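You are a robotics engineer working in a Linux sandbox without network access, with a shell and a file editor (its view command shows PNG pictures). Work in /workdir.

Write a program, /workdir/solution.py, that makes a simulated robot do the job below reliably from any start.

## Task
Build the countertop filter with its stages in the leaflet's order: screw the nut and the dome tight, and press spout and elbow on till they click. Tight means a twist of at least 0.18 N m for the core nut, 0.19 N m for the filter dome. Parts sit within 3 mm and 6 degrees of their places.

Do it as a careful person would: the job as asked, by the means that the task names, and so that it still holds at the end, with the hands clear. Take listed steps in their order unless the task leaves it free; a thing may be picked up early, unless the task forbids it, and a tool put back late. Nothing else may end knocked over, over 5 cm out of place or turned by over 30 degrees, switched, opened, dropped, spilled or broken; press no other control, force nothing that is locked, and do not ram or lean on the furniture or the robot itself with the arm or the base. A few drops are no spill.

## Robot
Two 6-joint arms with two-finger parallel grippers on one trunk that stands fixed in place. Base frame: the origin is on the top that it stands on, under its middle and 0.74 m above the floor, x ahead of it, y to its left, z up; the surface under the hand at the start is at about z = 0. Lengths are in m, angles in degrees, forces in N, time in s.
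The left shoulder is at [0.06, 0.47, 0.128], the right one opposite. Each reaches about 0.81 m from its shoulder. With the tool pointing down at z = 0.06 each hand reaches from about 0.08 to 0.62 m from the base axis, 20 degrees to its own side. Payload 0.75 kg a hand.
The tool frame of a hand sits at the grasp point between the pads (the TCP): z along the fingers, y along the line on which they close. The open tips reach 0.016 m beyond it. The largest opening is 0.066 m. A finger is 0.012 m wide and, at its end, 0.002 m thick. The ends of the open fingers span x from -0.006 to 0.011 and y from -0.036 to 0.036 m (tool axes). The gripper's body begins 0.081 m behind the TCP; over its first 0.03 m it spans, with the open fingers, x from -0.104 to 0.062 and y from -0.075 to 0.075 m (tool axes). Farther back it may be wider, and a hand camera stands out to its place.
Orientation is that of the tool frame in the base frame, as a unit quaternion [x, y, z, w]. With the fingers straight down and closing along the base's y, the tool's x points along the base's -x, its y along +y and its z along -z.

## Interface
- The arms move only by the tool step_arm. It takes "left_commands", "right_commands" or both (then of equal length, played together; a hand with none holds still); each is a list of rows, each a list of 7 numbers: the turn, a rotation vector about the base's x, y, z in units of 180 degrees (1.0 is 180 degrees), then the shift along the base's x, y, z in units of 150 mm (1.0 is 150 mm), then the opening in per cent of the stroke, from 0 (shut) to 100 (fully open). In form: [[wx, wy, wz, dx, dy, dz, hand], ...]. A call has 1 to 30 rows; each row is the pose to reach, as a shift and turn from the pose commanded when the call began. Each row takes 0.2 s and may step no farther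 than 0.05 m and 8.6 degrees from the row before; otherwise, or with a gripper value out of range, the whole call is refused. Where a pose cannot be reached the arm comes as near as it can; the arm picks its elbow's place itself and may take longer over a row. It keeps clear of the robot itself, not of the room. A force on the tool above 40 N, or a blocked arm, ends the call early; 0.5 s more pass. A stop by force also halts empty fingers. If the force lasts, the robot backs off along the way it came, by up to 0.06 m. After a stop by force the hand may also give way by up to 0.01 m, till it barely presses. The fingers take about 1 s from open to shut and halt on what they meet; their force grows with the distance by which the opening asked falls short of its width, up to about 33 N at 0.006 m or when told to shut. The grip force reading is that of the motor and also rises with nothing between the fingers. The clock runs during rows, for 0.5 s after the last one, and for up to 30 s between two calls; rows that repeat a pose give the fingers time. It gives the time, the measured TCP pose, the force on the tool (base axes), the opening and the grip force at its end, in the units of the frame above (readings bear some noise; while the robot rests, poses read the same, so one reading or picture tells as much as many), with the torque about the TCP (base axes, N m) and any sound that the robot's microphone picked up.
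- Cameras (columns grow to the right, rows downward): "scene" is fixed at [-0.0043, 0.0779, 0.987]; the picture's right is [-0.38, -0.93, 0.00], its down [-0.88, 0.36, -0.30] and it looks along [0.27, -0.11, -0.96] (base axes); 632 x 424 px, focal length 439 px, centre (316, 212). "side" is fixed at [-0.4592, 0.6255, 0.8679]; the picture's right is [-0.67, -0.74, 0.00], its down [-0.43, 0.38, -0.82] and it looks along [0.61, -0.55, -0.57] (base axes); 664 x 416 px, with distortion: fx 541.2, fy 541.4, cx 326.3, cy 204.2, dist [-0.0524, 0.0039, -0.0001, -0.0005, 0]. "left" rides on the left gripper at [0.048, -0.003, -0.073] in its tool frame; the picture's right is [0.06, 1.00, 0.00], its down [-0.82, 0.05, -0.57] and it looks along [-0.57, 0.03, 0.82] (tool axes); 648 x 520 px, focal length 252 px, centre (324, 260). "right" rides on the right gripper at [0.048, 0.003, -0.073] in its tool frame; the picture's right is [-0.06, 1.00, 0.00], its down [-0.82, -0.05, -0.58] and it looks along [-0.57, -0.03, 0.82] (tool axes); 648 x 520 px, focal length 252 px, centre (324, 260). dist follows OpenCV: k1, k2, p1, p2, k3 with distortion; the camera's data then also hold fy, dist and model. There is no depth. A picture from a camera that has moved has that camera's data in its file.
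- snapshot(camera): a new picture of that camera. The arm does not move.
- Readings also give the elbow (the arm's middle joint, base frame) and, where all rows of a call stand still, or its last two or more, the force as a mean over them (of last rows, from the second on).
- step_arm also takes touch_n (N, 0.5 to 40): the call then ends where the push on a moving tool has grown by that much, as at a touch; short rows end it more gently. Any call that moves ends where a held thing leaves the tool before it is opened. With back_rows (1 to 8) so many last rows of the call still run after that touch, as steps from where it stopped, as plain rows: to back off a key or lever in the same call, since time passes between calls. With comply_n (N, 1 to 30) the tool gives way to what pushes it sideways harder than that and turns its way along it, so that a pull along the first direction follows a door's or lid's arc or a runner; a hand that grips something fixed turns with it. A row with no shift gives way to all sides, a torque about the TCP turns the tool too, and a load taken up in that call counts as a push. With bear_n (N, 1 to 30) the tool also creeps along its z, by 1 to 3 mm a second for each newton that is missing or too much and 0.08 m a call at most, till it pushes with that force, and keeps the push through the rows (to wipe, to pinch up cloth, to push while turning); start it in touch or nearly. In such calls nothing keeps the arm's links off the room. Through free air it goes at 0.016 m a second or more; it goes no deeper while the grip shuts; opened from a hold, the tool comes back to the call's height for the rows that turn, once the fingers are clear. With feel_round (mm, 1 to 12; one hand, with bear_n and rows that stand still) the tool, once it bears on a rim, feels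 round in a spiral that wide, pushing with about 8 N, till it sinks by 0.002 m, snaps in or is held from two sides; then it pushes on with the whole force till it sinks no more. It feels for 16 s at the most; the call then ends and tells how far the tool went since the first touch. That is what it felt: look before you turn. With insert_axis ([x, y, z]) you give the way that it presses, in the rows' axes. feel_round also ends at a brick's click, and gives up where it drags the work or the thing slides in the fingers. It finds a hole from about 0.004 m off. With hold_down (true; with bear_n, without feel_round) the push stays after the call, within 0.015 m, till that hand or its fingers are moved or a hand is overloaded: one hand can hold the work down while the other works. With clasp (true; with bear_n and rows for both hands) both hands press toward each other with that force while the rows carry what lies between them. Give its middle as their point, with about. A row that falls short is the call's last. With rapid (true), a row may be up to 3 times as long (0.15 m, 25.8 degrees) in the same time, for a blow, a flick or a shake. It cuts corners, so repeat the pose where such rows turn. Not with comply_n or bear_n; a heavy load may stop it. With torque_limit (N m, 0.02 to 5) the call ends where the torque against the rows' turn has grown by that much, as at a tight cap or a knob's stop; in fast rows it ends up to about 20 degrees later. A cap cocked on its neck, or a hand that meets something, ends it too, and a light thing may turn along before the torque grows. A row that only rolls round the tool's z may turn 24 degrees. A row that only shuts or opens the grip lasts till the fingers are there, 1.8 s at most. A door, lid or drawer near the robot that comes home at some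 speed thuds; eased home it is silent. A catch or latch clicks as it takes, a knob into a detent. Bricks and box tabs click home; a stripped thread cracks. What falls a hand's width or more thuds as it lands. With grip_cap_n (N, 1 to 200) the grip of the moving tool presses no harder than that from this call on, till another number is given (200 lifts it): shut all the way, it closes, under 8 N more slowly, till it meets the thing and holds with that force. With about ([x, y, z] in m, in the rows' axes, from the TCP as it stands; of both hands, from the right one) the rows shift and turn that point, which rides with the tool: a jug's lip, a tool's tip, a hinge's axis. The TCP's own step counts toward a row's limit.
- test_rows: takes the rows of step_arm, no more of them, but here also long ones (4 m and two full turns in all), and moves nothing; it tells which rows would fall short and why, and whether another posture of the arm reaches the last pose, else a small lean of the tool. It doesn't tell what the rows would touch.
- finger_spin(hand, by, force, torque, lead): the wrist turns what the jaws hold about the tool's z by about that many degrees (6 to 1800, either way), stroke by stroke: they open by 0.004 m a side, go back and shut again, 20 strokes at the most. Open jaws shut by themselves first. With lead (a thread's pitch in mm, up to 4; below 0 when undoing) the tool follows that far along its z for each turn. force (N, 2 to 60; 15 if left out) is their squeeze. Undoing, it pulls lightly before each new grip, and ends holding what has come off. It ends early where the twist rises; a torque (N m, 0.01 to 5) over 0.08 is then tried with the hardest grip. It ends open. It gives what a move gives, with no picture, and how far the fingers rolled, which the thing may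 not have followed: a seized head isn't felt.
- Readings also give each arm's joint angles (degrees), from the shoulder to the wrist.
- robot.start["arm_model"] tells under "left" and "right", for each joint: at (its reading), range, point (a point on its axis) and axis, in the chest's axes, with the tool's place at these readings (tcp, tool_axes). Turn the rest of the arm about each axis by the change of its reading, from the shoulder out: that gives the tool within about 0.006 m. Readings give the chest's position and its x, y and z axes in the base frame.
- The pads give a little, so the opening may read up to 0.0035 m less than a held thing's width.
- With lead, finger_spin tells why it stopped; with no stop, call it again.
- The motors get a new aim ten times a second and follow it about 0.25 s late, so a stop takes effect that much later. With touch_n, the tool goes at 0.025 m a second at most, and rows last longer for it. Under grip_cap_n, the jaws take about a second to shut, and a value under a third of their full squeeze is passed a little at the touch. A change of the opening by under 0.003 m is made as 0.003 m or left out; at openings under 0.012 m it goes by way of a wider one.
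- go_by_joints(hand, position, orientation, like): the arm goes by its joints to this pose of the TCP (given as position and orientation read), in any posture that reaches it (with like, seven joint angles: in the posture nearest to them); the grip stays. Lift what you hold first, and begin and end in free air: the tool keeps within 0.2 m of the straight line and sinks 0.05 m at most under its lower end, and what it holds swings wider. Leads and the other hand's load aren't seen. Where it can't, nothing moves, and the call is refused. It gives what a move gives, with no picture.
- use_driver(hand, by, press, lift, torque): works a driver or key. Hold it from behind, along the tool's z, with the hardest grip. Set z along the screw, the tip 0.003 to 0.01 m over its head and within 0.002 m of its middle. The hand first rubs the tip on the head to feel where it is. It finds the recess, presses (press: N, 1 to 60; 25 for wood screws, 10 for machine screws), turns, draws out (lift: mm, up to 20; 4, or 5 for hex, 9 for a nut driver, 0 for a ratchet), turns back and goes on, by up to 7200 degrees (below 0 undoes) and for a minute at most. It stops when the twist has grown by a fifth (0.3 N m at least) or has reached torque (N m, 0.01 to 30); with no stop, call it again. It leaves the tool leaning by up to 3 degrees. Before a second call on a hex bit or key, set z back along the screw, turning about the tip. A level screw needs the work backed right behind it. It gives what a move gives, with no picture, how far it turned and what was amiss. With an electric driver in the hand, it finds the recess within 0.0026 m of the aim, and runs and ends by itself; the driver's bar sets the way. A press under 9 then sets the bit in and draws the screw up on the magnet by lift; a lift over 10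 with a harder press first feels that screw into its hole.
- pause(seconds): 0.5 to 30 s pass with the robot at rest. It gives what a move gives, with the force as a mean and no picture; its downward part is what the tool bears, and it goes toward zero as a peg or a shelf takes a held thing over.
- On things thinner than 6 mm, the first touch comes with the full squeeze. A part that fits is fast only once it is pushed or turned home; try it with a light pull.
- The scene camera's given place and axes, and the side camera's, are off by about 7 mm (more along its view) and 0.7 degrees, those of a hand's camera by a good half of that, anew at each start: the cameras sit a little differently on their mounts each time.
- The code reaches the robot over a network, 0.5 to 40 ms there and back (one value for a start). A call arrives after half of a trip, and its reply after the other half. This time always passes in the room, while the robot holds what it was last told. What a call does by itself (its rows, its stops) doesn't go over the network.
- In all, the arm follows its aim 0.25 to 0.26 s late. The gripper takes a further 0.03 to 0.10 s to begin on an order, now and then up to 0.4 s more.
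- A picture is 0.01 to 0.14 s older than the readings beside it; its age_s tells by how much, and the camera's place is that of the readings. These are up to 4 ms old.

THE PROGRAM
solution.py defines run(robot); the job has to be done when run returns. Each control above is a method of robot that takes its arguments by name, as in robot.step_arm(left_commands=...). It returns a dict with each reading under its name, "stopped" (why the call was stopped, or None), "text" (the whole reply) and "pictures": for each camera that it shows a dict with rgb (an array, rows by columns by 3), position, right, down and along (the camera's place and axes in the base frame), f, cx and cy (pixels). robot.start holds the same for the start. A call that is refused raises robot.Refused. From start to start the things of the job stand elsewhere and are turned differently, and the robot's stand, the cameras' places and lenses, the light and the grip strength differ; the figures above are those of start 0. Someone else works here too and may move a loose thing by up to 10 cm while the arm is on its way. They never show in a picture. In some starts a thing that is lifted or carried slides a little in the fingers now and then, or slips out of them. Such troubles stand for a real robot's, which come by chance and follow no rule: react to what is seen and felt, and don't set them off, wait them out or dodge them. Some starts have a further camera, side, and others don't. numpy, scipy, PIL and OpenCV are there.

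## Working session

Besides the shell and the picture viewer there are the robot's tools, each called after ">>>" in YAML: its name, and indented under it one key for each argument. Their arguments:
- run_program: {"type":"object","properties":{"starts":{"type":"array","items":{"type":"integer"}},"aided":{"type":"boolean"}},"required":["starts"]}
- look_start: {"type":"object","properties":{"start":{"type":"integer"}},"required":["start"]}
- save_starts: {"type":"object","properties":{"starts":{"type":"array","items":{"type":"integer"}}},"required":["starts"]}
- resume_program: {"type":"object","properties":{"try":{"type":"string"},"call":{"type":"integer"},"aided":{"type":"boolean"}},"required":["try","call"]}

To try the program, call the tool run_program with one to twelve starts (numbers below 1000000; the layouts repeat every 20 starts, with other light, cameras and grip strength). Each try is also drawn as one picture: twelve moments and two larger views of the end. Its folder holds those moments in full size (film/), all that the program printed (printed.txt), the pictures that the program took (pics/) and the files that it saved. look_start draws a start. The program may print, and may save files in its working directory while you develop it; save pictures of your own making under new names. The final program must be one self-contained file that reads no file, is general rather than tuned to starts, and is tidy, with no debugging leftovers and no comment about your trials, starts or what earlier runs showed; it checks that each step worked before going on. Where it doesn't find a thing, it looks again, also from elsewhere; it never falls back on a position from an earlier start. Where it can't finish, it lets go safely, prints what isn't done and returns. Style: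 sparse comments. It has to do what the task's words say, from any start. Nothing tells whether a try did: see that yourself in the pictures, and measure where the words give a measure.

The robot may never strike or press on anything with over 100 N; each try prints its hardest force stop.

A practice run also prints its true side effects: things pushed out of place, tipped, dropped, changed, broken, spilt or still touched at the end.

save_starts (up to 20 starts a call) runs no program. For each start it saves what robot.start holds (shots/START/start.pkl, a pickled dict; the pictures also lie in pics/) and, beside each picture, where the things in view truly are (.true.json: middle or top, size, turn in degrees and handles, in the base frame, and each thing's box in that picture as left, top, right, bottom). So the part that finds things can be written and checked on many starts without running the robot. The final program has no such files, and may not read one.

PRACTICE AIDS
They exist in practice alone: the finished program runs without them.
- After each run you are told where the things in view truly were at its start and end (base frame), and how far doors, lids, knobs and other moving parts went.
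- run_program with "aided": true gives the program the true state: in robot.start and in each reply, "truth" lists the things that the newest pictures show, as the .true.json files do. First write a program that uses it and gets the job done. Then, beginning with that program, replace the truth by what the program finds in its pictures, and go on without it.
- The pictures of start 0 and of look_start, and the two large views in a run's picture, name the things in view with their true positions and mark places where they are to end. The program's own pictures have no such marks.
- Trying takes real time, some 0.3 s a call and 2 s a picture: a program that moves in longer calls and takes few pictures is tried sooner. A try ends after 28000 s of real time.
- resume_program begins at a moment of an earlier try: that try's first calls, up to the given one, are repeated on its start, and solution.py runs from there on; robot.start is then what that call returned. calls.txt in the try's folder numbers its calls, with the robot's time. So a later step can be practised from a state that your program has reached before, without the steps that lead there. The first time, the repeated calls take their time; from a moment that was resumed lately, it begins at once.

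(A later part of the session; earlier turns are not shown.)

```bash
cd /workdir; cat src/1* src/2* src/3* src/4*
```

```text
"""Builds the countertop filter: seal, five stages, plate, nut, dome, spout and inlet elbow.

Poses are 4 x 4 matrices in the base frame. Lengths are in m, angles in degrees.
"""
import itertools

import cv2
import numpy as np
from scipy.optimize import least_squares
from scipy.spatial.transform import Rotation

X, Y, Z = np.eye(3)
ORIGIN, FLAT = np.zeros(3), X + Y


class Trouble(Exception):
    """A step did not work out."""


def unit(v):
    return v / (np.linalg.norm(v, axis=-1, keepdims=True) + 1e-12)


def frame(position=ORIGIN, axes=np.eye(3)):
    position, axes = np.asarray(position, float), np.asarray(axes, float)
    pose = np.zeros(np.broadcast_shapes(position.shape[:-1], axes.shape[:-2]) + (4, 4))
    pose[..., :3, :3], pose[..., :3, 3], pose[..., 3, 3] = axes, position, 1
    return pose


def rotation(vector):
    vector = np.asarray(vector, float)
    matrices = Rotation.from_rotvec(vector.reshape(-1, 3)).as_matrix()
    return matrices.reshape(vector.shape[:-1] + (3, 3))


def turned(axis, degrees):
    return frame(ORIGIN, rotation(np.radians(degrees)[..., None] * axis))


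def inverse(pose):
    return np.linalg.inv(pose)


def rotate(pose, vectors):
    return vectors @ np.swapaxes(pose[..., :3, :3], -1, -2)


def transform(pose, points):
    return rotate(pose, points) + (pose[..., None, :3, 3] if np.ndim(points) > 1 else pose[..., :3, 3])


def nudge(pose, change):
    """Turns a pose about its own origin by change[:3] (radians) and shifts it by change[3:]."""
    change = np.asarray(change, float)
    return frame(pose[..., :3, 3] + change[..., 3:], rotation(change[..., :3]) @ pose[..., :3, :3])


def gap(a, b):
    """The change that nudges pose a onto pose b."""
    turn = b[..., :3, :3] @ np.swapaxes(a[..., :3, :3], -1, -2)
    vector = Rotation.from_matrix(turn.reshape(-1, 3, 3)).as_rotvec().reshape(turn.shape[:-1])
    return np.concatenate([vector, b[..., :3, 3] - a[..., :3, 3]], -1)


def raised(pose, height):
    return frame(height * Z) @ pose


def heading(vector):
    return np.degrees(np.arctan2(vector[..., 1], vector[..., 0]))


def facing(tool):
    """The yaw of a hand whose fingers close on a level line."""
    return heading(tool[..., :, 1]) - 90


def angle(a, b):
    return np.degrees(np.arccos(np.clip((unit(a) * unit(b)).sum(-1), -1, 1)))


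def wrap(degrees):
    return (degrees + 180) % 360 - 180


def upright(position, yaw=0.0):
    return frame(position) @ turned(Z, yaw)


def pointing(position, yaw, lean):
    """A tool pose with the fingers down, leant so that they point along yaw with the camera low."""
    return upright(position, yaw) @ turned(Y, 180.0 - np.asarray(lean))


def placed(solids, pose):
    return [(*transform(pose, np.array([a, b])), radius) for a, b, radius in solids]


def distance(points, solids):
    """The least distance of each set of points from these cylinders."""
    least = np.full(points.shape[:-2], np.inf)
    for a, b, radius in solids:
        axis, length = unit(b - a), np.linalg.norm(b - a)
        along = (points - a) @ axis
        aside = np.sqrt(np.maximum(((points - a) ** 2).sum(-1) - along ** 2, 0)) - radius
        beyond = np.abs(along - length / 2) - length / 2
        apart = np.hypot(np.maximum(aside, 0), np.maximum(beyond, 0)) + np.minimum(np.maximum(aside, beyond), 0)
        least = np.minimum(least, apart.min(-1))
    return least


def spread(turn, shift):
    """Standard deviations of a pose, from degrees and millimetres (one number or three)."""
    return np.r_[np.radians(turn) * np.ones(3), np.asarray(shift) / 1000 * np.ones(3)]


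# Colours as log(R/G), log(B/G), log(G), each with its tolerance.
COLOURS = {
    'red': ((0.87, -0.03, 4.5), (0.22, 0.1, 0.6)),
    'white': ((-0.02, -0.01, 5.5), (0.07, 0.08, 0.35)),
    'gold': ((0.15, -0.56, 5.2), (0.09, 0.16, 0.5)),
    'black': ((-0.06, 0.04, 4.25), (0.08, 0.09, 0.4)),
    'pink': ((0.33, -0.03, 4.95), (0.1, 0.08, 0.5)),
    'green': ((-0.35, -0.24, 5.2), (0.11, 0.1, 0.45)),
    'grey': ((-0.08, 0.05, 4.9), (0.07, 0.08, 0.4)),
    'slate': ((-0.17, 0.05, 4.25), (0.1, 0.08, 0.45)),
    'yellow': ((0.14, -1.1, 5.1), (0.12, 0.3, 0.6)),
    'blue': ((-0.55, 0.6, 4.4), (0.28, 0.25, 0.8)),
    'orange': ((0.7, -0.75, 4.6), (0.22, 0.25, 0.6)),
}


def spokes(axis, count):
    first = unit(np.cross(axis, Y if abs(axis[1]) < 0.9 else X))
    a = np.linspace(0, 2 * np.pi, count, endpoint=False)[:, None]
    return np.cos(a) * first + np.sin(a) * np.cross(axis, first)


class Shape:
    """What a thing looks like: edges, coloured spots, and cylinders that hide what is behind.

    An edge sample shows while both of its normals face the camera. With a radius, it stands for
    the outline of a round bar along its tangent. The true edges may be off by the roughness.
    """

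    def __init__(self, roughness=0.0):
        self.roughness = roughness
        self.edges = np.zeros((0, 13))
        self.spots = {}
        self.solids = []

    def edge(self, points, tangents, radius=0.0, normal=ORIGIN, other=ORIGIN):
        columns = np.broadcast_arrays(points, tangents, normal, other)
        self.edges = np.r_[self.edges, np.c_[np.hstack(columns), np.full(len(points), radius)]]

    def rim(self, centre, radius, count, face=1, wall=0):
        """A level circle, seen from above (or below) and, with wall, only its near or far half."""
        out = spokes(Z, count)
        self.edge(centre + radius * out, np.cross(Z, out), 0.0, face * Z, wall * out)
        return self

    def bar(self, points, radius):
        tangents = unit(np.gradient(points, axis=0))
        self.edge(points, tangents, radius)
        self.edge(points, -tangents, radius)
        return self

    def paint(self, colour, points, normals):
        spots = np.hstack(np.broadcast_arrays(points, normals))
        self.spots[colour] = np.r_[self.spots.get(colour, np.zeros((0, 6))), spots]

    def lathe(self, profile, count):
        """The outline of a body that is round about z, from its profile: (radius, height) going up."""
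        profile = np.array([(0, profile[0][1]), *profile, (0, profile[-1][1])])
        normals, out = unit(np.diff(profile, axis=0))[:, ::-1] * [1, -1], spokes(Z, count)
        faces = [radial * out + axial * Z for radial, axial in normals]
        for (radius, height), below, above in zip(profile[1:], faces, faces[1:]):
            for sign in (1, -1):
                self.edge(radius * out + height * Z, np.cross(Z, out), 0.0, sign * below, -sign * above)
        radius, widest = profile[:, 0].max(), profile[profile[:, 0] == profile[:, 0].max(), 1]
        a, b = widest.min() * Z, widest.max() * Z
        if (along := round(count * (b - a)[2] / radius / 6)) > 1:
            self.bar(np.linspace(a, b, along + 2)[1:-1], radius)
        return self

    def fill(self, colour, low, high, radius):
        """Makes a cylinder about z solid and paints it."""
        self.paint(colour, high * Z + 0.65 * radius * spokes(Z, 10), Z)
        self.paint(colour, low * Z + 0.65 * radius * spokes(Z, 10), -Z)
        if high - low > 0.4 * radius:
            self.paint(colour, (low + high) / 2 * Z + radius * spokes(Z, 8), spokes(Z, 8))
        self.solids.append((low * Z, high * Z, radius))
        return self

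    def add(self, other, pose=np.eye(4)):
        e = other.edges
        turned_columns = [rotate(pose, e[:, k:k + 3]) for k in (3, 6, 9)]
        self.edges = np.r_[self.edges, np.hstack([transform(pose, e[:, :3]), *turned_columns, e[:, 12:]])]
        for colour, spots in other.spots.items():
            self.paint(colour, transform(pose, spots[:, :3]), rotate(pose, spots[:, 3:]))
        self.solids += [(*transform(pose, np.array([a, b])), r) for a, b, r in other.solids]
        return self


def washer_shape(colour, radius, height):
    chamfer, hole = 0.0005, 0.0064
    inner = radius - chamfer
    shape = Shape().lathe([(inner, 0), (radius, chamfer), (radius, height - chamfer), (inner, height)], 48)
    shape.rim(height * Z, inner, 24, wall=1).rim(height * Z, hole, 24).rim(ORIGIN, hole, 12, -1)
    return shape.fill(colour, 0, height, inner)


def stage_shape(colour):
    shape = Shape().rim(0.0199 * Z, 0.0216, 48).rim(0.0199 * Z, 0.00635, 24).rim(ORIGIN, 0.0216, 42, -1)
    for height in (0, 0.0025, 0.0175):
        shape.rim(height * Z, 0.02195, 36, wall=1)
    return shape.bar(np.linspace(0.005 * Z, 0.015 * Z, 4), 0.0216).fill(colour, 0, 0.0199, 0.0216)


def nut_shape():
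    shape = Shape().rim(0.014 * Z, 0.01385, 48).rim(0.014 * Z, 0.0041, 24).rim(0.0042 * Z, 0.01385, 36, wall=1)
    return shape.fill('yellow', 0, 0.014, 0.0135)


SLAB_TOP, BOSS_TOP, STUD_TOP, COLLAR_TOP, NIPPLE_TOP = 0.024, 0.038, 0.164, 0.0294, 0.0433
OUTLET, INLET = np.array([0.062, -0.02, 0]), np.array([-0.062, 0.02, 0])


def base_shape():
    shape, fillet, corner = Shape(), 0.0026, 0.0257
    centres = np.array([[1, 1, 0], [-1, 1, 0], [-1, -1, 0], [1, -1, 0]]) * [0.085 - corner, 0.06 - corner, 0]
    for k, centre in enumerate(centres):
        side = np.linspace(centre, centres[(k + 1) % 4], 14 if k % 2 else 24)
        a = np.radians(90 * k + np.r_[np.linspace(10, 80, 6), np.full(len(side), 90)])
        out = np.c_[np.cos(a), np.sin(a), 0 * a]
        points = np.r_[np.tile(centre, (6, 1)), side] + (corner - fillet) * out
        shape.edge(points + (SLAB_TOP - fillet) * Z, np.cross(Z, out), fillet, Z, -out)
        shape.edge(points + (0.0022 + fillet) * Z, np.cross(Z, out), fillet, Z, out)
        shape.paint('white', np.array([centre, centre * [0.4, 1.3, 1]]) + SLAB_TOP * Z, Z)
    shape.rim(0.0366 * Z, 0.025, 30)
    shape.rim(SLAB_TOP * Z, 0.025, 30, wall=1)
    shape.bar(np.linspace(0.06 * Z, 0.144 * Z, 16), 0.0058)
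    shape.bar(np.linspace(0.151 * Z, 0.161 * Z, 6), 0.0037)
    shape.rim(STUD_TOP * Z, 0.0032, 14, wall=-1)
    shape.solids += [(SLAB_TOP * Z, 0.0366 * Z, 0.025), (BOSS_TOP * Z, 0.147 * Z, 0.0058)]
    for port, colour in ((OUTLET, 'blue'), (INLET, 'orange')):
        shape.rim(port + COLLAR_TOP * Z, 0.0104, 20, wall=-1)
        shape.rim(port + SLAB_TOP * Z, 0.0104, 20, wall=1)
        shape.rim(port + NIPPLE_TOP * Z, 0.0026, 10)
        shape.paint(colour, port + COLLAR_TOP * Z + 0.0075 * spokes(Z, 6), Z)
    return shape


def dome_shape():
    shape = Shape(0.0004).lathe([(0.029, 0), (0.029, 0.0175)], 42).rim(0.0175 * Z, 0.0253, 36)
    shape.paint('blue', 0.009 * Z + 0.029 * spokes(Z, 16), spokes(Z, 16))
    shape.lathe([(0.0289, 0.1448), (0.0289, 0.1592), (0.0254, 0.163)], 42).fill('blue', 0.1448, 0.163, 0.0254)
    return shape.bar(np.linspace(0.03 * Z, 0.135 * Z, 12), 0.0289)


def cap_shape():
    """The top of the dome, which shows more clearly than its glass."""
    shape = Shape(0.0004).rim(0.1608 * Z, 0.0283, 48).rim(0.1448 * Z, 0.0283, 48, wall=1)
    return shape.fill('blue', 0.1448, 0.1608, 0.0254)


def hook_shape():
    """The top of the spout, which reaches along -y."""
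    a = np.radians(np.linspace(0, 180, 24))[:, None]
    bend = 0.1106 * Z + 0.0282 * (np.sin(a) * Z + (np.cos(a) - 1) * Y)
    line = np.r_[bend, np.linspace(bend[-1], bend[-1] * Y + 0.097 * Z, 4)[1:]]
    shape, joints = Shape().bar(line, 0.0046), line[[1, 5, 9, 13, 17, 21, -1]]
    shape.solids = [(a, b, 0.0047) for a, b in zip(joints, joints[1:])]
    return shape


def stem_shape(height):
    """The top of the spout's sleeve, and its tube up to this height."""
    shape = Shape().rim(0.0323 * Z, 0.0097, 36, wall=1).rim(0.0344 * Z, 0.008, 20, wall=1)
    shape.solids = [(0.0344 * Z, height * Z, 0.0047)]
    return shape.bar(np.arange(0.038, height, 0.004)[:, None] * Z, 0.0046)


def foot_shape():
    """The spout below its hook. The blue band shows more truly than the chrome."""
    shape = stem_shape(0.113).rim(0.0027 * Z, 0.00995, 48, wall=1).rim(0.012 * Z, 0.00995, 48, wall=1)
    shape.paint('blue', 0.0075 * Z + 0.01 * spokes(Z, 12), spokes(Z, 12))
    return shape.bar(np.linspace(0.004 * Z, 0.011 * Z, 6), 0.00995)


def socket_shape(height):
    """The tray's socket, with the spout in it up to this height."""
    shape = stem_shape(height).lathe([(0.014, 0), (0.014, 0.0275)], 36)
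    shape.solids.append((ORIGIN, 0.0275 * Z, 0.014))
    shape.paint('slate', 0.013 * Z + 0.014 * spokes(Z, 12), spokes(Z, 12))
    return shape


def elbow_shape():
    """The branch points along -x."""
    shape = Shape().lathe([(0.0076, 0), (0.0097, 0.0024), (0.0097, 0.0323), (0.0081, 0.0344)], 30)
    shape.rim(0.0344 * Z, 0.0081, 16, wall=1).fill('orange', 0, 0.034, 0.009)
    branch = Shape().rim(0.0253 * Z, 0.00935, 24).rim(0.0253 * Z, 0.00935, 24, -1, 1)
    branch.rim(0.0277 * Z, 0.0075, 24).rim(0.0277 * Z, 0.0047, 14).bar(np.linspace(0.011 * Z, 0.023 * Z, 7), 0.00935)
    branch.paint('orange', 0.017 * Z + 0.00935 * spokes(Z, 12), spokes(Z, 12))
    branch.solids += [(ORIGIN, 0.0253 * Z, 0.00935), (ORIGIN, 0.0277 * Z, 0.0075)]
    return shape.add(branch, frame(0.0231 * Z) @ turned(Y, -90))


class View:
    """One picture, with the pose of its camera (x right, y down, z along)."""

    def __init__(self, picture):
        axes = np.c_[picture['right'], picture['down'], picture['along']]
        self.place = frame(picture['position'], Rotation.from_matrix(axes).as_matrix())
        self.focal, self.centre = picture['f'], np.array([picture['cx'], picture['cy']]) - 0.5
        self.image = cv2.GaussianBlur(picture['rgb'].astype(np.float32), (0, 0), 0.7)
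        self.free = np.zeros(self.image.shape[:2], bool)
        self.free[4:-4, 4:-4] = True
        self.cache = {}

    def pixels(self, points):
        """Projects points that are given in the camera's own frame."""
        return points[..., :2] / np.maximum(points[..., 2:], 1e-3) * self.focal + self.centre

    def project(self, points):
        return self.pixels(transform(inverse(self.place), points))

    def index(self, pixels):
        rows, columns = self.free.shape
        return (np.clip(pixels[..., 1] + 0.5, 0, rows - 1).astype(int),
                np.clip(pixels[..., 0] + 0.5, 0, columns - 1).astype(int))

    def cover(self, points, margin=3):
        """Leaves out the part of the picture that lies behind the hull of these points."""
        mask = np.zeros(self.free.shape, np.uint8)
        hull = cv2.convexHull(np.clip(self.project(points), -5000, 5000).astype(np.int32))
        cv2.fillConvexPoly(mask, hull, 1)
        self.free &= cv2.dilate(mask, np.ones((2 * margin + 1,) * 2, np.uint8)) == 0

    def edge_field(self, blur):
        """Edge strength (0 to 1) times the unit number at twice the angle of the edge's normal."""
        if blur not in self.cache:
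            smooth = cv2.GaussianBlur(self.image, (0, 0), blur)
            slope = cv2.Sobel(smooth, cv2.CV_32F, 1, 0) + 1j * cv2.Sobel(smooth, cv2.CV_32F, 0, 1)
            field = (slope ** 2).sum(2) * (blur * 0.31 / (smooth.mean(2) + 25)) ** 2
            self.cache[blur] = (field / (np.abs(field) + 0.02)).astype(np.complex64)
        return self.cache[blur]

    def likeness(self, colour):
< truncated lines 352-546 >
...- a) / step) + 2) for a, b in zip(low, high)]
    points = np.stack(np.meshgrid(*axes), -1).reshape(-1, 3)
    return points[((points == low) | (points == high)).any(1)]


HAND_BODY = np.concatenate([
    block((-0.025, -0.075, -0.095), (0.025, 0.075, -0.07)),
    block((-0.035, -0.04, -0.24), (0.035, 0.04, -0.095), 0.02),
    block((-0.11, -0.027, -0.145), (-0.035, 0.027, -0.096)),
    block((0.04, -0.02, -0.105), (0.068, 0.02, -0.066))])


def hand_points(opening):
    """Points on the hand's surface in the tool frame, for keeping clear of things."""
    tip = np.array([[-0.003, 0, 0.016], [0.008, 0, 0.016], [-0.003, 0.002, 0.016], [0.008, 0.002, 0.016]])
    root = np.array([[-0.025, 0.004, -0.045], [0.025, 0.004, -0.045], [-0.022, 0.022, -0.045], [0.022, 0.022, -0.045]])
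    finger = np.concatenate([*np.linspace(tip, root, 7), root - 0.015 * Z]) + opening / 2 * Y
    finger = np.r_[finger, (finger[::2] + finger[1::2])[6:] / 2]
    return np.r_[HAND_BODY, finger, finger * [1, -1, 1]]


class Arm:
    """One arm. Its poses are true ones: the readings, corrected by what its camera has shown."""

    JOINTS = [0, 1, 3, 4, 5, 6]
    SLACK = np.array([0.3, 0.65, 0.3, 0.1, 0.05, 0.15])
    STIFFNESS = np.array([4, 4, 4.5, 1.7, 1.7, 1.0])
    SAG = np.array([0, 7.5, 5, 0, 0, 0])

    def __init__(self, robot, side):
        self.robot, self.side = robot, side
        start = robot.start
        model, chest = start['arm_model'][side], np.array(start['chest position'])
        self.at, self.limits, self.points, axes = (
            np.array(model[key])[self.JOINTS] for key in ('at', 'range', 'point', 'axis'))
        self.points, self.axes = self.points + chest, unit(axes)
        self.shoulder = self.points[1]
        self.home = frame(model['tcp'] + chest, Rotation.from_matrix(np.transpose(model['tool_axes'])).as_matrix())
        self.zero, self.offset, self.origin = np.zeros(6), np.zeros(3), np.zeros(3)
        self.calibrated = False
        self.lead, self.strain, self.push, self.clicked = np.zeros(6), np.zeros(6), 0.0, False
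        self.opening, self.axis = FULL_OPENING, -Z
        self.read(start)
        hand = np.sign(self.shoulder[1])
        self.given_mount = upright(CAMERA - 0.0029 * hand * Y, 176.6 * hand) @ turned(Y, 35.1) @ turned(Z, -90)
        self.mount = self.given_mount

    def chain(self, joints):
        """The tool's pose as it would be read, and a point and the direction of each joint's axis."""
        turns = rotation(self.axes * np.radians(joints - self.at)[..., None])
        links = frame(self.points - (turns @ self.points[..., None])[..., 0], turns)
        frames = np.stack(list(itertools.accumulate(np.moveaxis(links, -3, 0), np.matmul)), -3)
        points = transform(frames, self.points[:, None])[..., 0, :]
        return frames[..., -1, :, :] @ self.home, points, rotate(frames, self.axes[:, None])[..., 0, :]

    def unchain(self, pose, joints):
        joints = joints + np.zeros(pose.shape[:-2] + (6,))
        for _ in range(20):
            reached, points, axes = self.chain(joints)
            error = gap(reached, pose)
            if np.abs(error).max() < 1e-5:
                break
            slopes = np.concatenate([axes, np.cross(axes, reached[..., None, :3, 3] - points)], -1)
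            step = np.linalg.solve(slopes @ np.swapaxes(slopes, -1, -2) + 1e-6 * np.eye(6), slopes @ error[..., None])
            step = np.degrees(step[..., 0])
            joints = joints + step / np.maximum(1, np.abs(step).max(-1, keepdims=True) / 25)
        return joints, np.abs(error).max(-1) < 1e-4

    def tool_at(self, joints):
        return frame(self.origin) @ self.chain(joints + self.zero)[0] @ frame(self.offset)

    @property
    def tool(self):
        return self.tool_at(self.joints)

    def solve(self, tool, seed=None):
        """Joint angles for tool poses, and the degrees left to the nearest limit (below 0: out of reach)."""
        if seed is None:
            swing = heading(tool[..., :3, 3] - 0.2 * tool[..., :3, 2] - self.shoulder)
            swing = swing - heading(self.points[4] - self.shoulder)
            roll = heading(tool[..., :3, 1]) - heading(self.home[:3, 1]) - swing
            seed = np.zeros(swing.shape + (6,)) + [0, 10, 80, 0, 70, 0]
            for joint, turn in ((0, swing), (5, roll)):
                seed[..., joint] = wrap(self.at[joint] + turn * np.sign(self.axes[joint, 2]))
        joints, found = self.unchain(frame(-self.origin) @ tool @ frame(-self.offset), seed + self.zero)
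        joints = wrap(joints - self.zero)
        room = np.minimum(joints - self.limits[:, 0], self.limits[:, 1] - joints).min(-1)
        forearm = self.forearm(joints)
        apart = np.minimum(forearm[..., 0, 1] - WALL, np.linalg.norm(forearm[..., :2], axis=-1).min(-1)) - 0.055
        return joints, np.where(found, np.min([room, 400 * apart, joints[..., 4] - 8], axis=0), -90)

    def forearm(self, joints):
        """Points from the elbow to the wrist."""
        points = self.chain(joints)[1]
        return np.linspace(points[..., 2, :], points[..., 4, :], 12, axis=-2)

    def read(self, reply):
        side = self.side
        self.reply = reply
        self.reading = frame(reply[side + '_position'], Rotation.from_quat(reply[side + '_orientation']).as_matrix())
        self.joints = self.unchain(self.reading, np.array(reply[side + '_joint angles'])[self.JOINTS])[0]
        self.force, self.width = np.array(reply[side + '_force']), reply[side + '_opening']
        return self.listen(reply)

    def listen(self, reply):
        heard = [line for line in reply['text'].splitlines() if line.startswith('heard')]
        self.clicked |= any('snap' in line or 'click' in line for line in heard)
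        return reply

    def ask(self, control, **arguments):
        try:
            return self.read(control(**arguments))
        except self.robot.Refused as refusal:
            raise Trouble(f'a move was refused: {refusal}')

    def call(self, rows, **options):
        commands = np.c_[rows[:, :3] / np.pi, rows[:, 3:] / 0.15, np.full(len(rows), 100 * self.opening / FULL_OPENING)]
        reply = self.ask(self.robot.step_arm, **{self.side + '_commands': commands.tolist()}, **options)
        self.axis = rotation(rows[-1, :3]) @ self.axis
        if 'now the measured one' in reply['text']:
            self.axis, self.lead, self.strain, self.push = self.reading[:3, 2], self.SAG * self.give(self.joints), np.zeros(6), 0.0
        return reply

    def give(self, joints):
        """Degrees that the joints give for each newton with which the tool pushes down."""
        pose, points, axes = self.chain(joints)
        return -np.cross(axes, pose[..., None, :3, 3] - points)[..., 2] / self.STIFFNESS

    def aim(self, joints):
        """The pose that has to be commanded for these joint angles, as the arm sags under its weight."""
        return self.chain(joints - self.SAG * self.give(joints))[0]

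    def follow(self, path, push=None, rest=1, **options):
        """Moves through these joint angles, leading each joint by its friction. Returns why it stopped, if so.

        With push, the joints are also led by what they give under that force, and how far they
        are held back tells the force with which the tool then pushes down.
        """
        for part in np.array_split(path, 1 + (len(path) - 1) // 29):
            before, held, lead, commands = self.joints, self.joints, self.lead, []
            for joints, share in zip(part, np.linspace(0, 1, len(part) + 1)[1:]):
                way = np.sign(joints - held) * (np.abs(joints - held) > np.where((joints - held) * lead > 0, 0.02, 0.1))
                lead = np.where(way != 0, way * np.maximum(way * lead, self.SLACK), lead)
                held = np.where(way != 0, joints, held)
                commands.append(held + lead + (1 - share) * self.strain + share * (push or 0) * self.give(held))
            origin = self.aim(before + self.lead + self.strain)
            reply = self.call(gap(origin, self.aim(np.array(commands + commands[-1:] * rest))), **options)
            if stopped := reply['stopped'] or next((key for key in reply if 'out of reach' in key), None):
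                self.strain, self.push = np.zeros(6), 0.0
                return stopped
            self.lead, give = np.clip(lead, -self.SLACK, self.SLACK), self.give(self.joints)
            self.strain = commands[-1] - self.lead - self.joints
            self.push = (self.strain * self.STIFFNESS) @ give / ((give * self.STIFFNESS) @ give)
            self.felt = self.push  #D
            if push is None or self.push < 2.5:
                stuck = np.abs(self.joints - before) < 0.08
                self.lead = self.lead + stuck * np.clip(self.strain, -self.SLACK, self.SLACK)
                self.strain, self.push = np.zeros(6), 0.0
        return None

    def straight(self, tool, step=0.02, **options):
        change = gap(self.tool, tool)
        count = 2 + int(max(np.linalg.norm(change[3:]) / step, np.linalg.norm(change[:3]) / 0.08,
                            abs(self.push - (options.get('push') or 0)) / 4))
        path, room = self.solve(nudge(self.tool, np.linspace(0, change, count + 1)[1:]), self.joints)
        if room.min() < -3:
            raise Trouble(f'the {self.side} arm cannot reach that far')
        return self.follow(path, **options)

    def swing_path(self, start, goal):
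        probes = self.tool_at(np.linspace(start, goal, 9))
        change = np.linalg.norm(gap(probes[:-1], probes[1:]).reshape(-1, 2, 3), axis=2).max(0) * 8
        return np.linspace(start, goal, 2 + int(max(change[0] / 0.115, change[1] / 0.032)))[1:]

    def settle(self, tool, aside=0.0008, height=0.003, turn=0.6):
        """Corrects what is out of tolerance and leaves the rest, as each reversal of a joint stirs up new errors."""
        for tries in range(6):
            error = gap(self.tool, tool)
            wrong = [np.degrees(np.linalg.norm(error[:3])) > turn, np.linalg.norm(error[3:5]) > aside, abs(error[5]) > height]
            if not any(wrong):
                break
            self.move(nudge(self.tool, error * np.repeat(wrong, (3, 2, 1))), 0.012, rest=0)
        log('   settle', tries, 1000 * gap(self.tool, tool)[3:], np.degrees(gap(self.tool, tool)[:3]))  #D

    def move(self, tool, step=0.02, **options):
        if stopped := self.straight(tool, step, **options):
            raise Trouble(f'the {self.side} arm was stopped: {stopped}')

    def lower(self, tool, most, step=0.008, near=0.003):
        """Lowers the tool straight down to a pose, or till it is held up near it, and returns the height left.

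        Where it is held up sooner, it pushes harder step by step, with up to so many newtons.
        """
        before, stride, stalls, clicked = np.inf, 0, 0, self.clicked
        for _ in range(60):
            left = self.tool[2, 3] - tool[2, 3]
            stalls = stalls + 1 if before - left < 0.4 * stride else 0
            log('   lower', 1000 * left, 'push %.1f' % getattr(self, 'felt', 0), 1000 * gap(self.tool, tool)[3:5], np.degrees(gap(self.tool, tool)[:3]), self.force, 1000 * self.width)  #D
            if left < 0.0008 or self.clicked > clicked or stalls and (left < near or self.push > most - 1.5):
                break
            give = self.give(self.joints)
            stride, push = min(step, left, max(34 - self.push, 2) * np.radians((give * self.STIFFNESS) @ give) / 2), self.push
            if stalls > (push == 0):
                stride, push = min(left, 0.0015), push + 4
            before = left
            if self.straight(raised(tool, left - stride), max(stride / 2.5, 0.002), push=min(push, most), rest=0):
                return self.tool[2, 3] - tool[2, 3]
        return left

    def ease(self):
        """Takes the push off what the tool bears on."""
        self.move(self.tool, push=0, rest=0)

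    def relax(self):
        """Takes the lead off the joints, so that they don't creep on while the hand rolls."""
        change = gap(self.aim(self.joints + self.lead + self.strain), self.aim(self.joints))
        self.lead, self.strain, self.push = np.zeros(6), np.zeros(6), 0.0
        self.call(np.outer([0.5, 1], change))

    def grip(self, opening, force=200):
        self.opening = opening
        self.call(np.zeros((1, 6)), grip_cap_n=force)

    def roll(self, to, step=23, **options):
        """Turns the last joint alone to this angle. Returns why it stopped, if so."""
        by = to - self.joints[5]
        turns = np.radians(np.linspace(0, by, 2 + int(abs(by) / step))[1:])
        return self.call(np.outer(turns, np.r_[self.axis, ORIGIN]), **options)['stopped']

    def look(self):
        view = View(self.listen(self.robot.snapshot(camera=self.side))['pictures'][self.side])
        self.joints = self.unchain(view.place @ inverse(self.given_mount), self.joints)[0]
        view.joints, view.place = self.joints, self.mount
        view.bare = view.free.copy()
        for corners in finger_corners(self.width):
            side = np.sign(corners[3, 1]) * Y
            view.cover(np.r_[corners, corners[2:] + 0.03 * side - 0.02 * Z, corners[2:] - 0.03 * Z])
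        view.place = self.tool @ self.mount
        return view

    def find_mount(self):
        """Measures where the camera sits on the hand, from the open fingers."""
        view = self.look()
        view.place, view.free = np.eye(4), view.bare
        guess, shape = inverse(self.given_mount), fingers_shape(self.width)
        fit = refine(view, shape, guess, spread(0.3, (3, 4, 7)), 6000)
        note('mount', view, fit, 1000 * gap(self.given_mount, inverse(fit.pose))[3:])  #D
        if fit.quality > 0.8:
            self.mount = inverse(fit.pose)
        return fit.quality > 0.8

    def calibrate(self, sightings, place):
        """Finds the joints' zero errors from sightings of the filter base at this place; returns the base's pose."""
        joints = np.array([view.joints for view, _ in sightings])
        seen = np.array([inverse(view.place) @ fit.pose for view, fit in sightings])
        weights = np.array([np.linalg.inv(np.linalg.cholesky(
            4 * np.linalg.inv(fit.information) + np.diag(spread(0.12, 0.4) ** 2))) for _, fit in sightings])
        prior = np.array([0.5, 0.8, 0.8, 2, 2, 2.5, 0.0015, 0.0015, 0.0015, 0.02, 0.02])

        def misfit(x):
            self.zero, self.offset, self.origin = np.split(np.r_[x[:-1] * prior, 0], (6, 9))
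            errors = gap(self.tool_at(joints) @ self.mount @ seen, upright(place, x[-1]))
            return np.r_[(weights @ errors[..., None]).ravel(), x[:-1]]

        x = least_squares(misfit, np.r_[0 * prior, heading(sightings[0][1].pose[:, 0])], loss='soft_l1').x
        misfits = np.linalg.norm(misfit(x)[:-len(prior)].reshape(-1, 6), axis=1)
        log('calibrated', self.side, self.zero, 1000 * self.offset, 1000 * self.origin, x[-1], 'misfit', misfits)  #D
        return upright(place, x[-1]), misfits
```

```bash
cd /workdir; sed -n 40,212p src/3*; sed -n 1,25p src/4*
```

```text
            self.cache[blur] = (field / (np.abs(field) + 0.02)).astype(np.complex64)
        return self.cache[blur]

    def likeness(self, colour):
        if colour not in self.cache:
            red, green, blue = np.moveaxis(np.log(cv2.GaussianBlur(self.image, (0, 0), 1.0) + 10), 2, 0)
            mean, tolerance = np.float32(COLOURS[colour])
            off = (np.dstack([red - green, blue - green, green]) - mean) / tolerance
            self.cache[colour] = 1 / (1 + (off ** 2).sum(2) / 6) ** 3
        return self.cache[colour]


def outline(edges, local):
    """Edge points, normals of their planes of sight and visibility, in the camera's frame."""
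    points = transform(local, edges[:, :3])
    across = unit(np.cross(points, rotate(local, edges[:, 3:6])))
    sight = unit(points)
    shows = points[..., 2] > 0.015
    for normal in (edges[:, 6:9], edges[:, 9:12]):
        shows &= (rotate(local, normal) * sight).sum(-1) < 0.96 - np.linalg.norm(normal, axis=1)
    sine = np.minimum(edges[:, 12:] / np.linalg.norm(points, axis=-1, keepdims=True), 0.9)
    return points + edges[:, 12:] * (across * np.sqrt(1 - sine ** 2) - sight * sine), across, shows


def hidden(points, eye, solids):
    steps = np.r_[0.002:0.02:0.002, 0.02:0.16:0.004][:, None, None]
    samples = points + steps * unit(eye - points)
    behind = np.zeros(len(points), bool)
    for a, b, radius in solids:
        axis = unit(b - a)
        along = (samples - a) @ axis
        aside = np.linalg.norm(samples - a - along[..., None] * axis, axis=-1)
        behind |= ((along > 3e-4) & (along < np.linalg.norm(b - a) - 3e-4) & (aside < radius - 6e-4)).any(0)
    return behind


def colour_match(view, shape, poses):
    local = (inverse(view.place) @ poses).astype(np.float32)
    total = np.ones(len(poses))
    for colour, spots in shape.spots.items():
        points = transform(local, spots[:, :3])
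        at = view.index(view.pixels(points))
        seen = ((rotate(local, spots[:, 3:]) * unit(points)).sum(-1) < -0.15) & view.free[at]
        total *= ((view.likeness(colour)[at] * seen).sum(1) + 0.25) / (seen.sum(1) + 1)
    return total ** (1 / max(len(shape.spots), 1))


def edge_match(view, edges, poses, blur):
    scores = []
    for chunk in np.array_split(poses, 1 + len(poses) * len(edges) // 200000):
        points, across, shows = outline(edges.astype(np.float32), (inverse(view.place) @ chunk).astype(np.float32))
        at = view.index(view.pixels(points))
        normal = unit(across[..., :2])
        agree = (view.edge_field(blur)[at] * (normal[..., 0] - 1j * normal[..., 1]) ** 2).real
        seen = shows & view.free[at]
        scores.append((agree * seen).sum(1) / np.maximum(seen.sum(1), 0.5 * shows.sum(1) + 1))
    return np.maximum(np.concatenate(scores), 0)


def match(view, shape, poses, size, samples=100):
    """How well each of the poses fits the picture, overlooking errors of about this size."""
    shown = outline(shape.edges, inverse(view.place) @ poses[::1 + len(poses) // 12])[2].any(0)
    edges = np.random.default_rng(0).permutation(shape.edges[shown])[:samples]
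    away = np.linalg.norm(poses[:, :3, 3].mean(0) - view.place[:3, 3])
    blur = float(np.clip(np.round(size * view.focal / away), 1, 5))
    colour, scores = colour_match(view, shape, poses), np.zeros(len(poses))
    likely = colour >= 0.35 * colour.max()
    scores[likely] = edge_match(view, edges, poses[likely], blur) * colour[likely]
    return scores


def search(view, shape, guess, sigma, count):
    """Likely poses about a guess, by random sampling in rounds that narrow down."""
    random = np.random.default_rng(0)
    changes, likely = np.zeros((1, 6)), []
    for scale, size in ((1, 0.002), (0.4, 0.0013), (0.15, 0.0007)):
        trials = changes[random.integers(len(changes), size=count)] + scale * random.normal(size=(count, 6))
        trials = np.r_[changes, trials]
        scores = match(view, shape, nudge(guess, trials * sigma), size) * np.exp(-0.01 * (trials ** 2).sum(1))
        changes = trials[np.argsort(-scores)[:8]]
        likely = [*changes[:1 if likely else 3], *likely]
    return nudge(guess, np.array(likely) * sigma)


def nearest_edges(view, pixels, normals, width):
    """Offsets along the normals to the most likely edges, and those edges' contrast."""
    steps = np.arange(-width - 1.5, width + 1.6, 0.5)
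    profile = 0
    for aside in (-1, 0, 1):
        grid = pixels[:, None] + steps[:, None] * normals[:, None] + aside * normals[:, None, ::-1] * [1, -1]
        profile += cv2.remap(view.image, grid.astype(np.float32), None, cv2.INTER_CUBIC,
                             borderMode=cv2.BORDER_REPLICATE) / 3
    slope = np.linalg.norm(profile[:, 2:] - profile[:, :-2], axis=2) / (profile.mean((1, 2))[:, None] + 25)
    before, here, after, steps = slope[:, :-2], slope[:, 1:-1], slope[:, 2:], steps[2:-2]
    merit = ((here >= before) & (here > after)) * np.sqrt(here) * np.exp(-0.5 * (steps / width) ** 2)
    best = np.arange(len(pixels)), merit.argmax(1)
    bend = np.minimum(before[best] - 2 * here[best] + after[best], -1e-9)
    offsets = steps[best[1]] + np.clip(0.25 * (before[best] - after[best]) / bend, -0.5, 0.5)
    return offsets, here[best] * (merit[best] > 0)


class Fit:
    """A pose drawn onto the edges in a picture; quality is the share of edges that were found."""

    def __init__(self, view, shape, start, sigma, prior):
        self.pose, self.quality, self.colour, self.count = start, 0.0, 0.0, 0
        for width in (5, 3, 2, 2):
            if not (measured := self.measure(view, shape, width)):
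                return
            slopes, offsets, weights = measured
            slopes, change = slopes * sigma, np.zeros(6)
            for k in range(6):
                scale = max(0.4, 0.5 * width * 0.7 ** k)
                robust = weights / (1 + ((offsets - slopes @ change) / scale) ** 2) ** 2 / 0.36
                normal = slopes.T @ (slopes * robust[:, None]) + np.eye(6)
                change = np.linalg.solve(normal, slopes.T @ (robust * offsets) + gap(self.pose, prior) / sigma)
            self.pose = nudge(self.pose, change * sigma)
        self.count = len(offsets)
        self.quality = np.mean((np.abs(offsets - slopes @ change) < 1.0) & (weights > 0.08))
        self.information = normal / np.outer(sigma, sigma)
        self.colour = colour_match(view, shape, self.pose[None])[0]

    def measure(self, view, shape, width):
        local = inverse(view.place) @ self.pose
        points, across, seen = outline(shape.edges, local)
        pixels = view.pixels(points)
        seen &= view.free[view.index(pixels)]
        seen[seen] = ~hidden(transform(inverse(local), points[seen]), inverse(local)[:3, 3], shape.solids)
        if not seen.any():
            return None
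        points, across = points[seen], across[seen]
        offsets, contrast = nearest_edges(view, pixels[seen], unit(across[:, :2]), width)
        gain = view.focal / points[:, 2] / np.linalg.norm(across[:, :2], axis=1)
        pull = rotate(view.place, across * gain[:, None])
        arms = transform(view.place, points) - self.pose[:3, 3]
        self.marks = getattr(self, 'marks', {}); self.marks[id(view)] = pixels[seen], offsets, contrast  #D
        fine = 1 / np.hypot(1, 1.5 * shape.roughness * gain)
        return np.c_[np.cross(arms, pull), pull] * fine[:, None], offsets * fine, np.clip(contrast / 0.12, 0, 1) ** 2


def refine(view, shape, guess, sigma, count=1500, slack=1):
    starts = [*search(view, shape, guess, sigma, count), guess]
    return max((Fit(view, shape, start, slack * sigma, guess) for start in starts), key=lambda fit: fit.quality)


def locate(view, shape, guess, near, far, slack=1):
    """The fit near a guess or, if that is poor and there is a clearly better one, farther from it."""
    fit = refine(view, shape, guess, near, 1500, slack)
    if fit.quality < 0.7 and (other := refine(view, shape, guess, far, 8000, slack)).quality > fit.quality + 0.07:
        log('   (wide search, near had %.2f)' % fit.quality)  #D
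        return other
    return fit


def scan(view, shape, low, high, height, yaws, step, keep=4):
    """The best upright poses, well apart, of a thing that stands in this rectangle."""
    xs, ys = np.meshgrid(np.arange(low[0], high[0], step), np.arange(low[1], high[1], step))
    places = np.c_[xs.ravel(), ys.ravel(), np.full(xs.size, height)]
    middle = shape.edges[:, :3].mean(0)[2] * Z
    places = places[view.free[view.index(view.project(places + middle))]]
    if not len(places):
        return []
    poses = np.concatenate([upright(places, yaw) for yaw in yaws])
    if shape.spots:
        colour = np.concatenate([colour_match(view, shape, c) for c in np.array_split(poses, 1 + len(poses) // 20000)])
        poses = poses[np.argsort(-colour)[:20000]]
    scores = match(view, shape, poses, step / 2, 110)
    found = []
    while len(found) < keep and scores.max() > 0:
        best = poses[scores.argmax()]
        found.append((scores.max(), best))
        scores[np.linalg.norm(poses[:, :3, 3] - best[:3, 3], axis=1) < 0.02] = 0
    return found


FULL_OPENING = 0.066
CAMERA = np.array([0.0478, 0, -0.0727])

# A wall may stand this close beside the right arm, whose elbow swings back towards it.
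WALL = -0.585

# Corners of a finger as its camera sees them: both sides of the tip, the inner and the outer root.
FINGER = np.array([[0.0087, 0.0004, 0.017], [-0.0011, 0.0, 0.0157], [-0.0229, 0.006, -0.0438], [0.0162, 0.0186, -0.0219]])


def finger_corners(opening):
    return [(FINGER + opening / 2 * Y) * [1, side, 1] for side in (1, -1)]


def fingers_shape(opening):
    shape = Shape()
    for a, b, c, d in finger_corners(opening):
        for start, end, count, low, high in ((a, b, 6, 0.2, 0.8), (b, c, 20, 0.05, 0.95), (d, a, 16, 0.25, 0.95)):
            shape.edge(start + np.linspace(low, high, count)[:, None] * (end - start), unit(end - start))
    return shape


def block(low, high, step=0.012):
```

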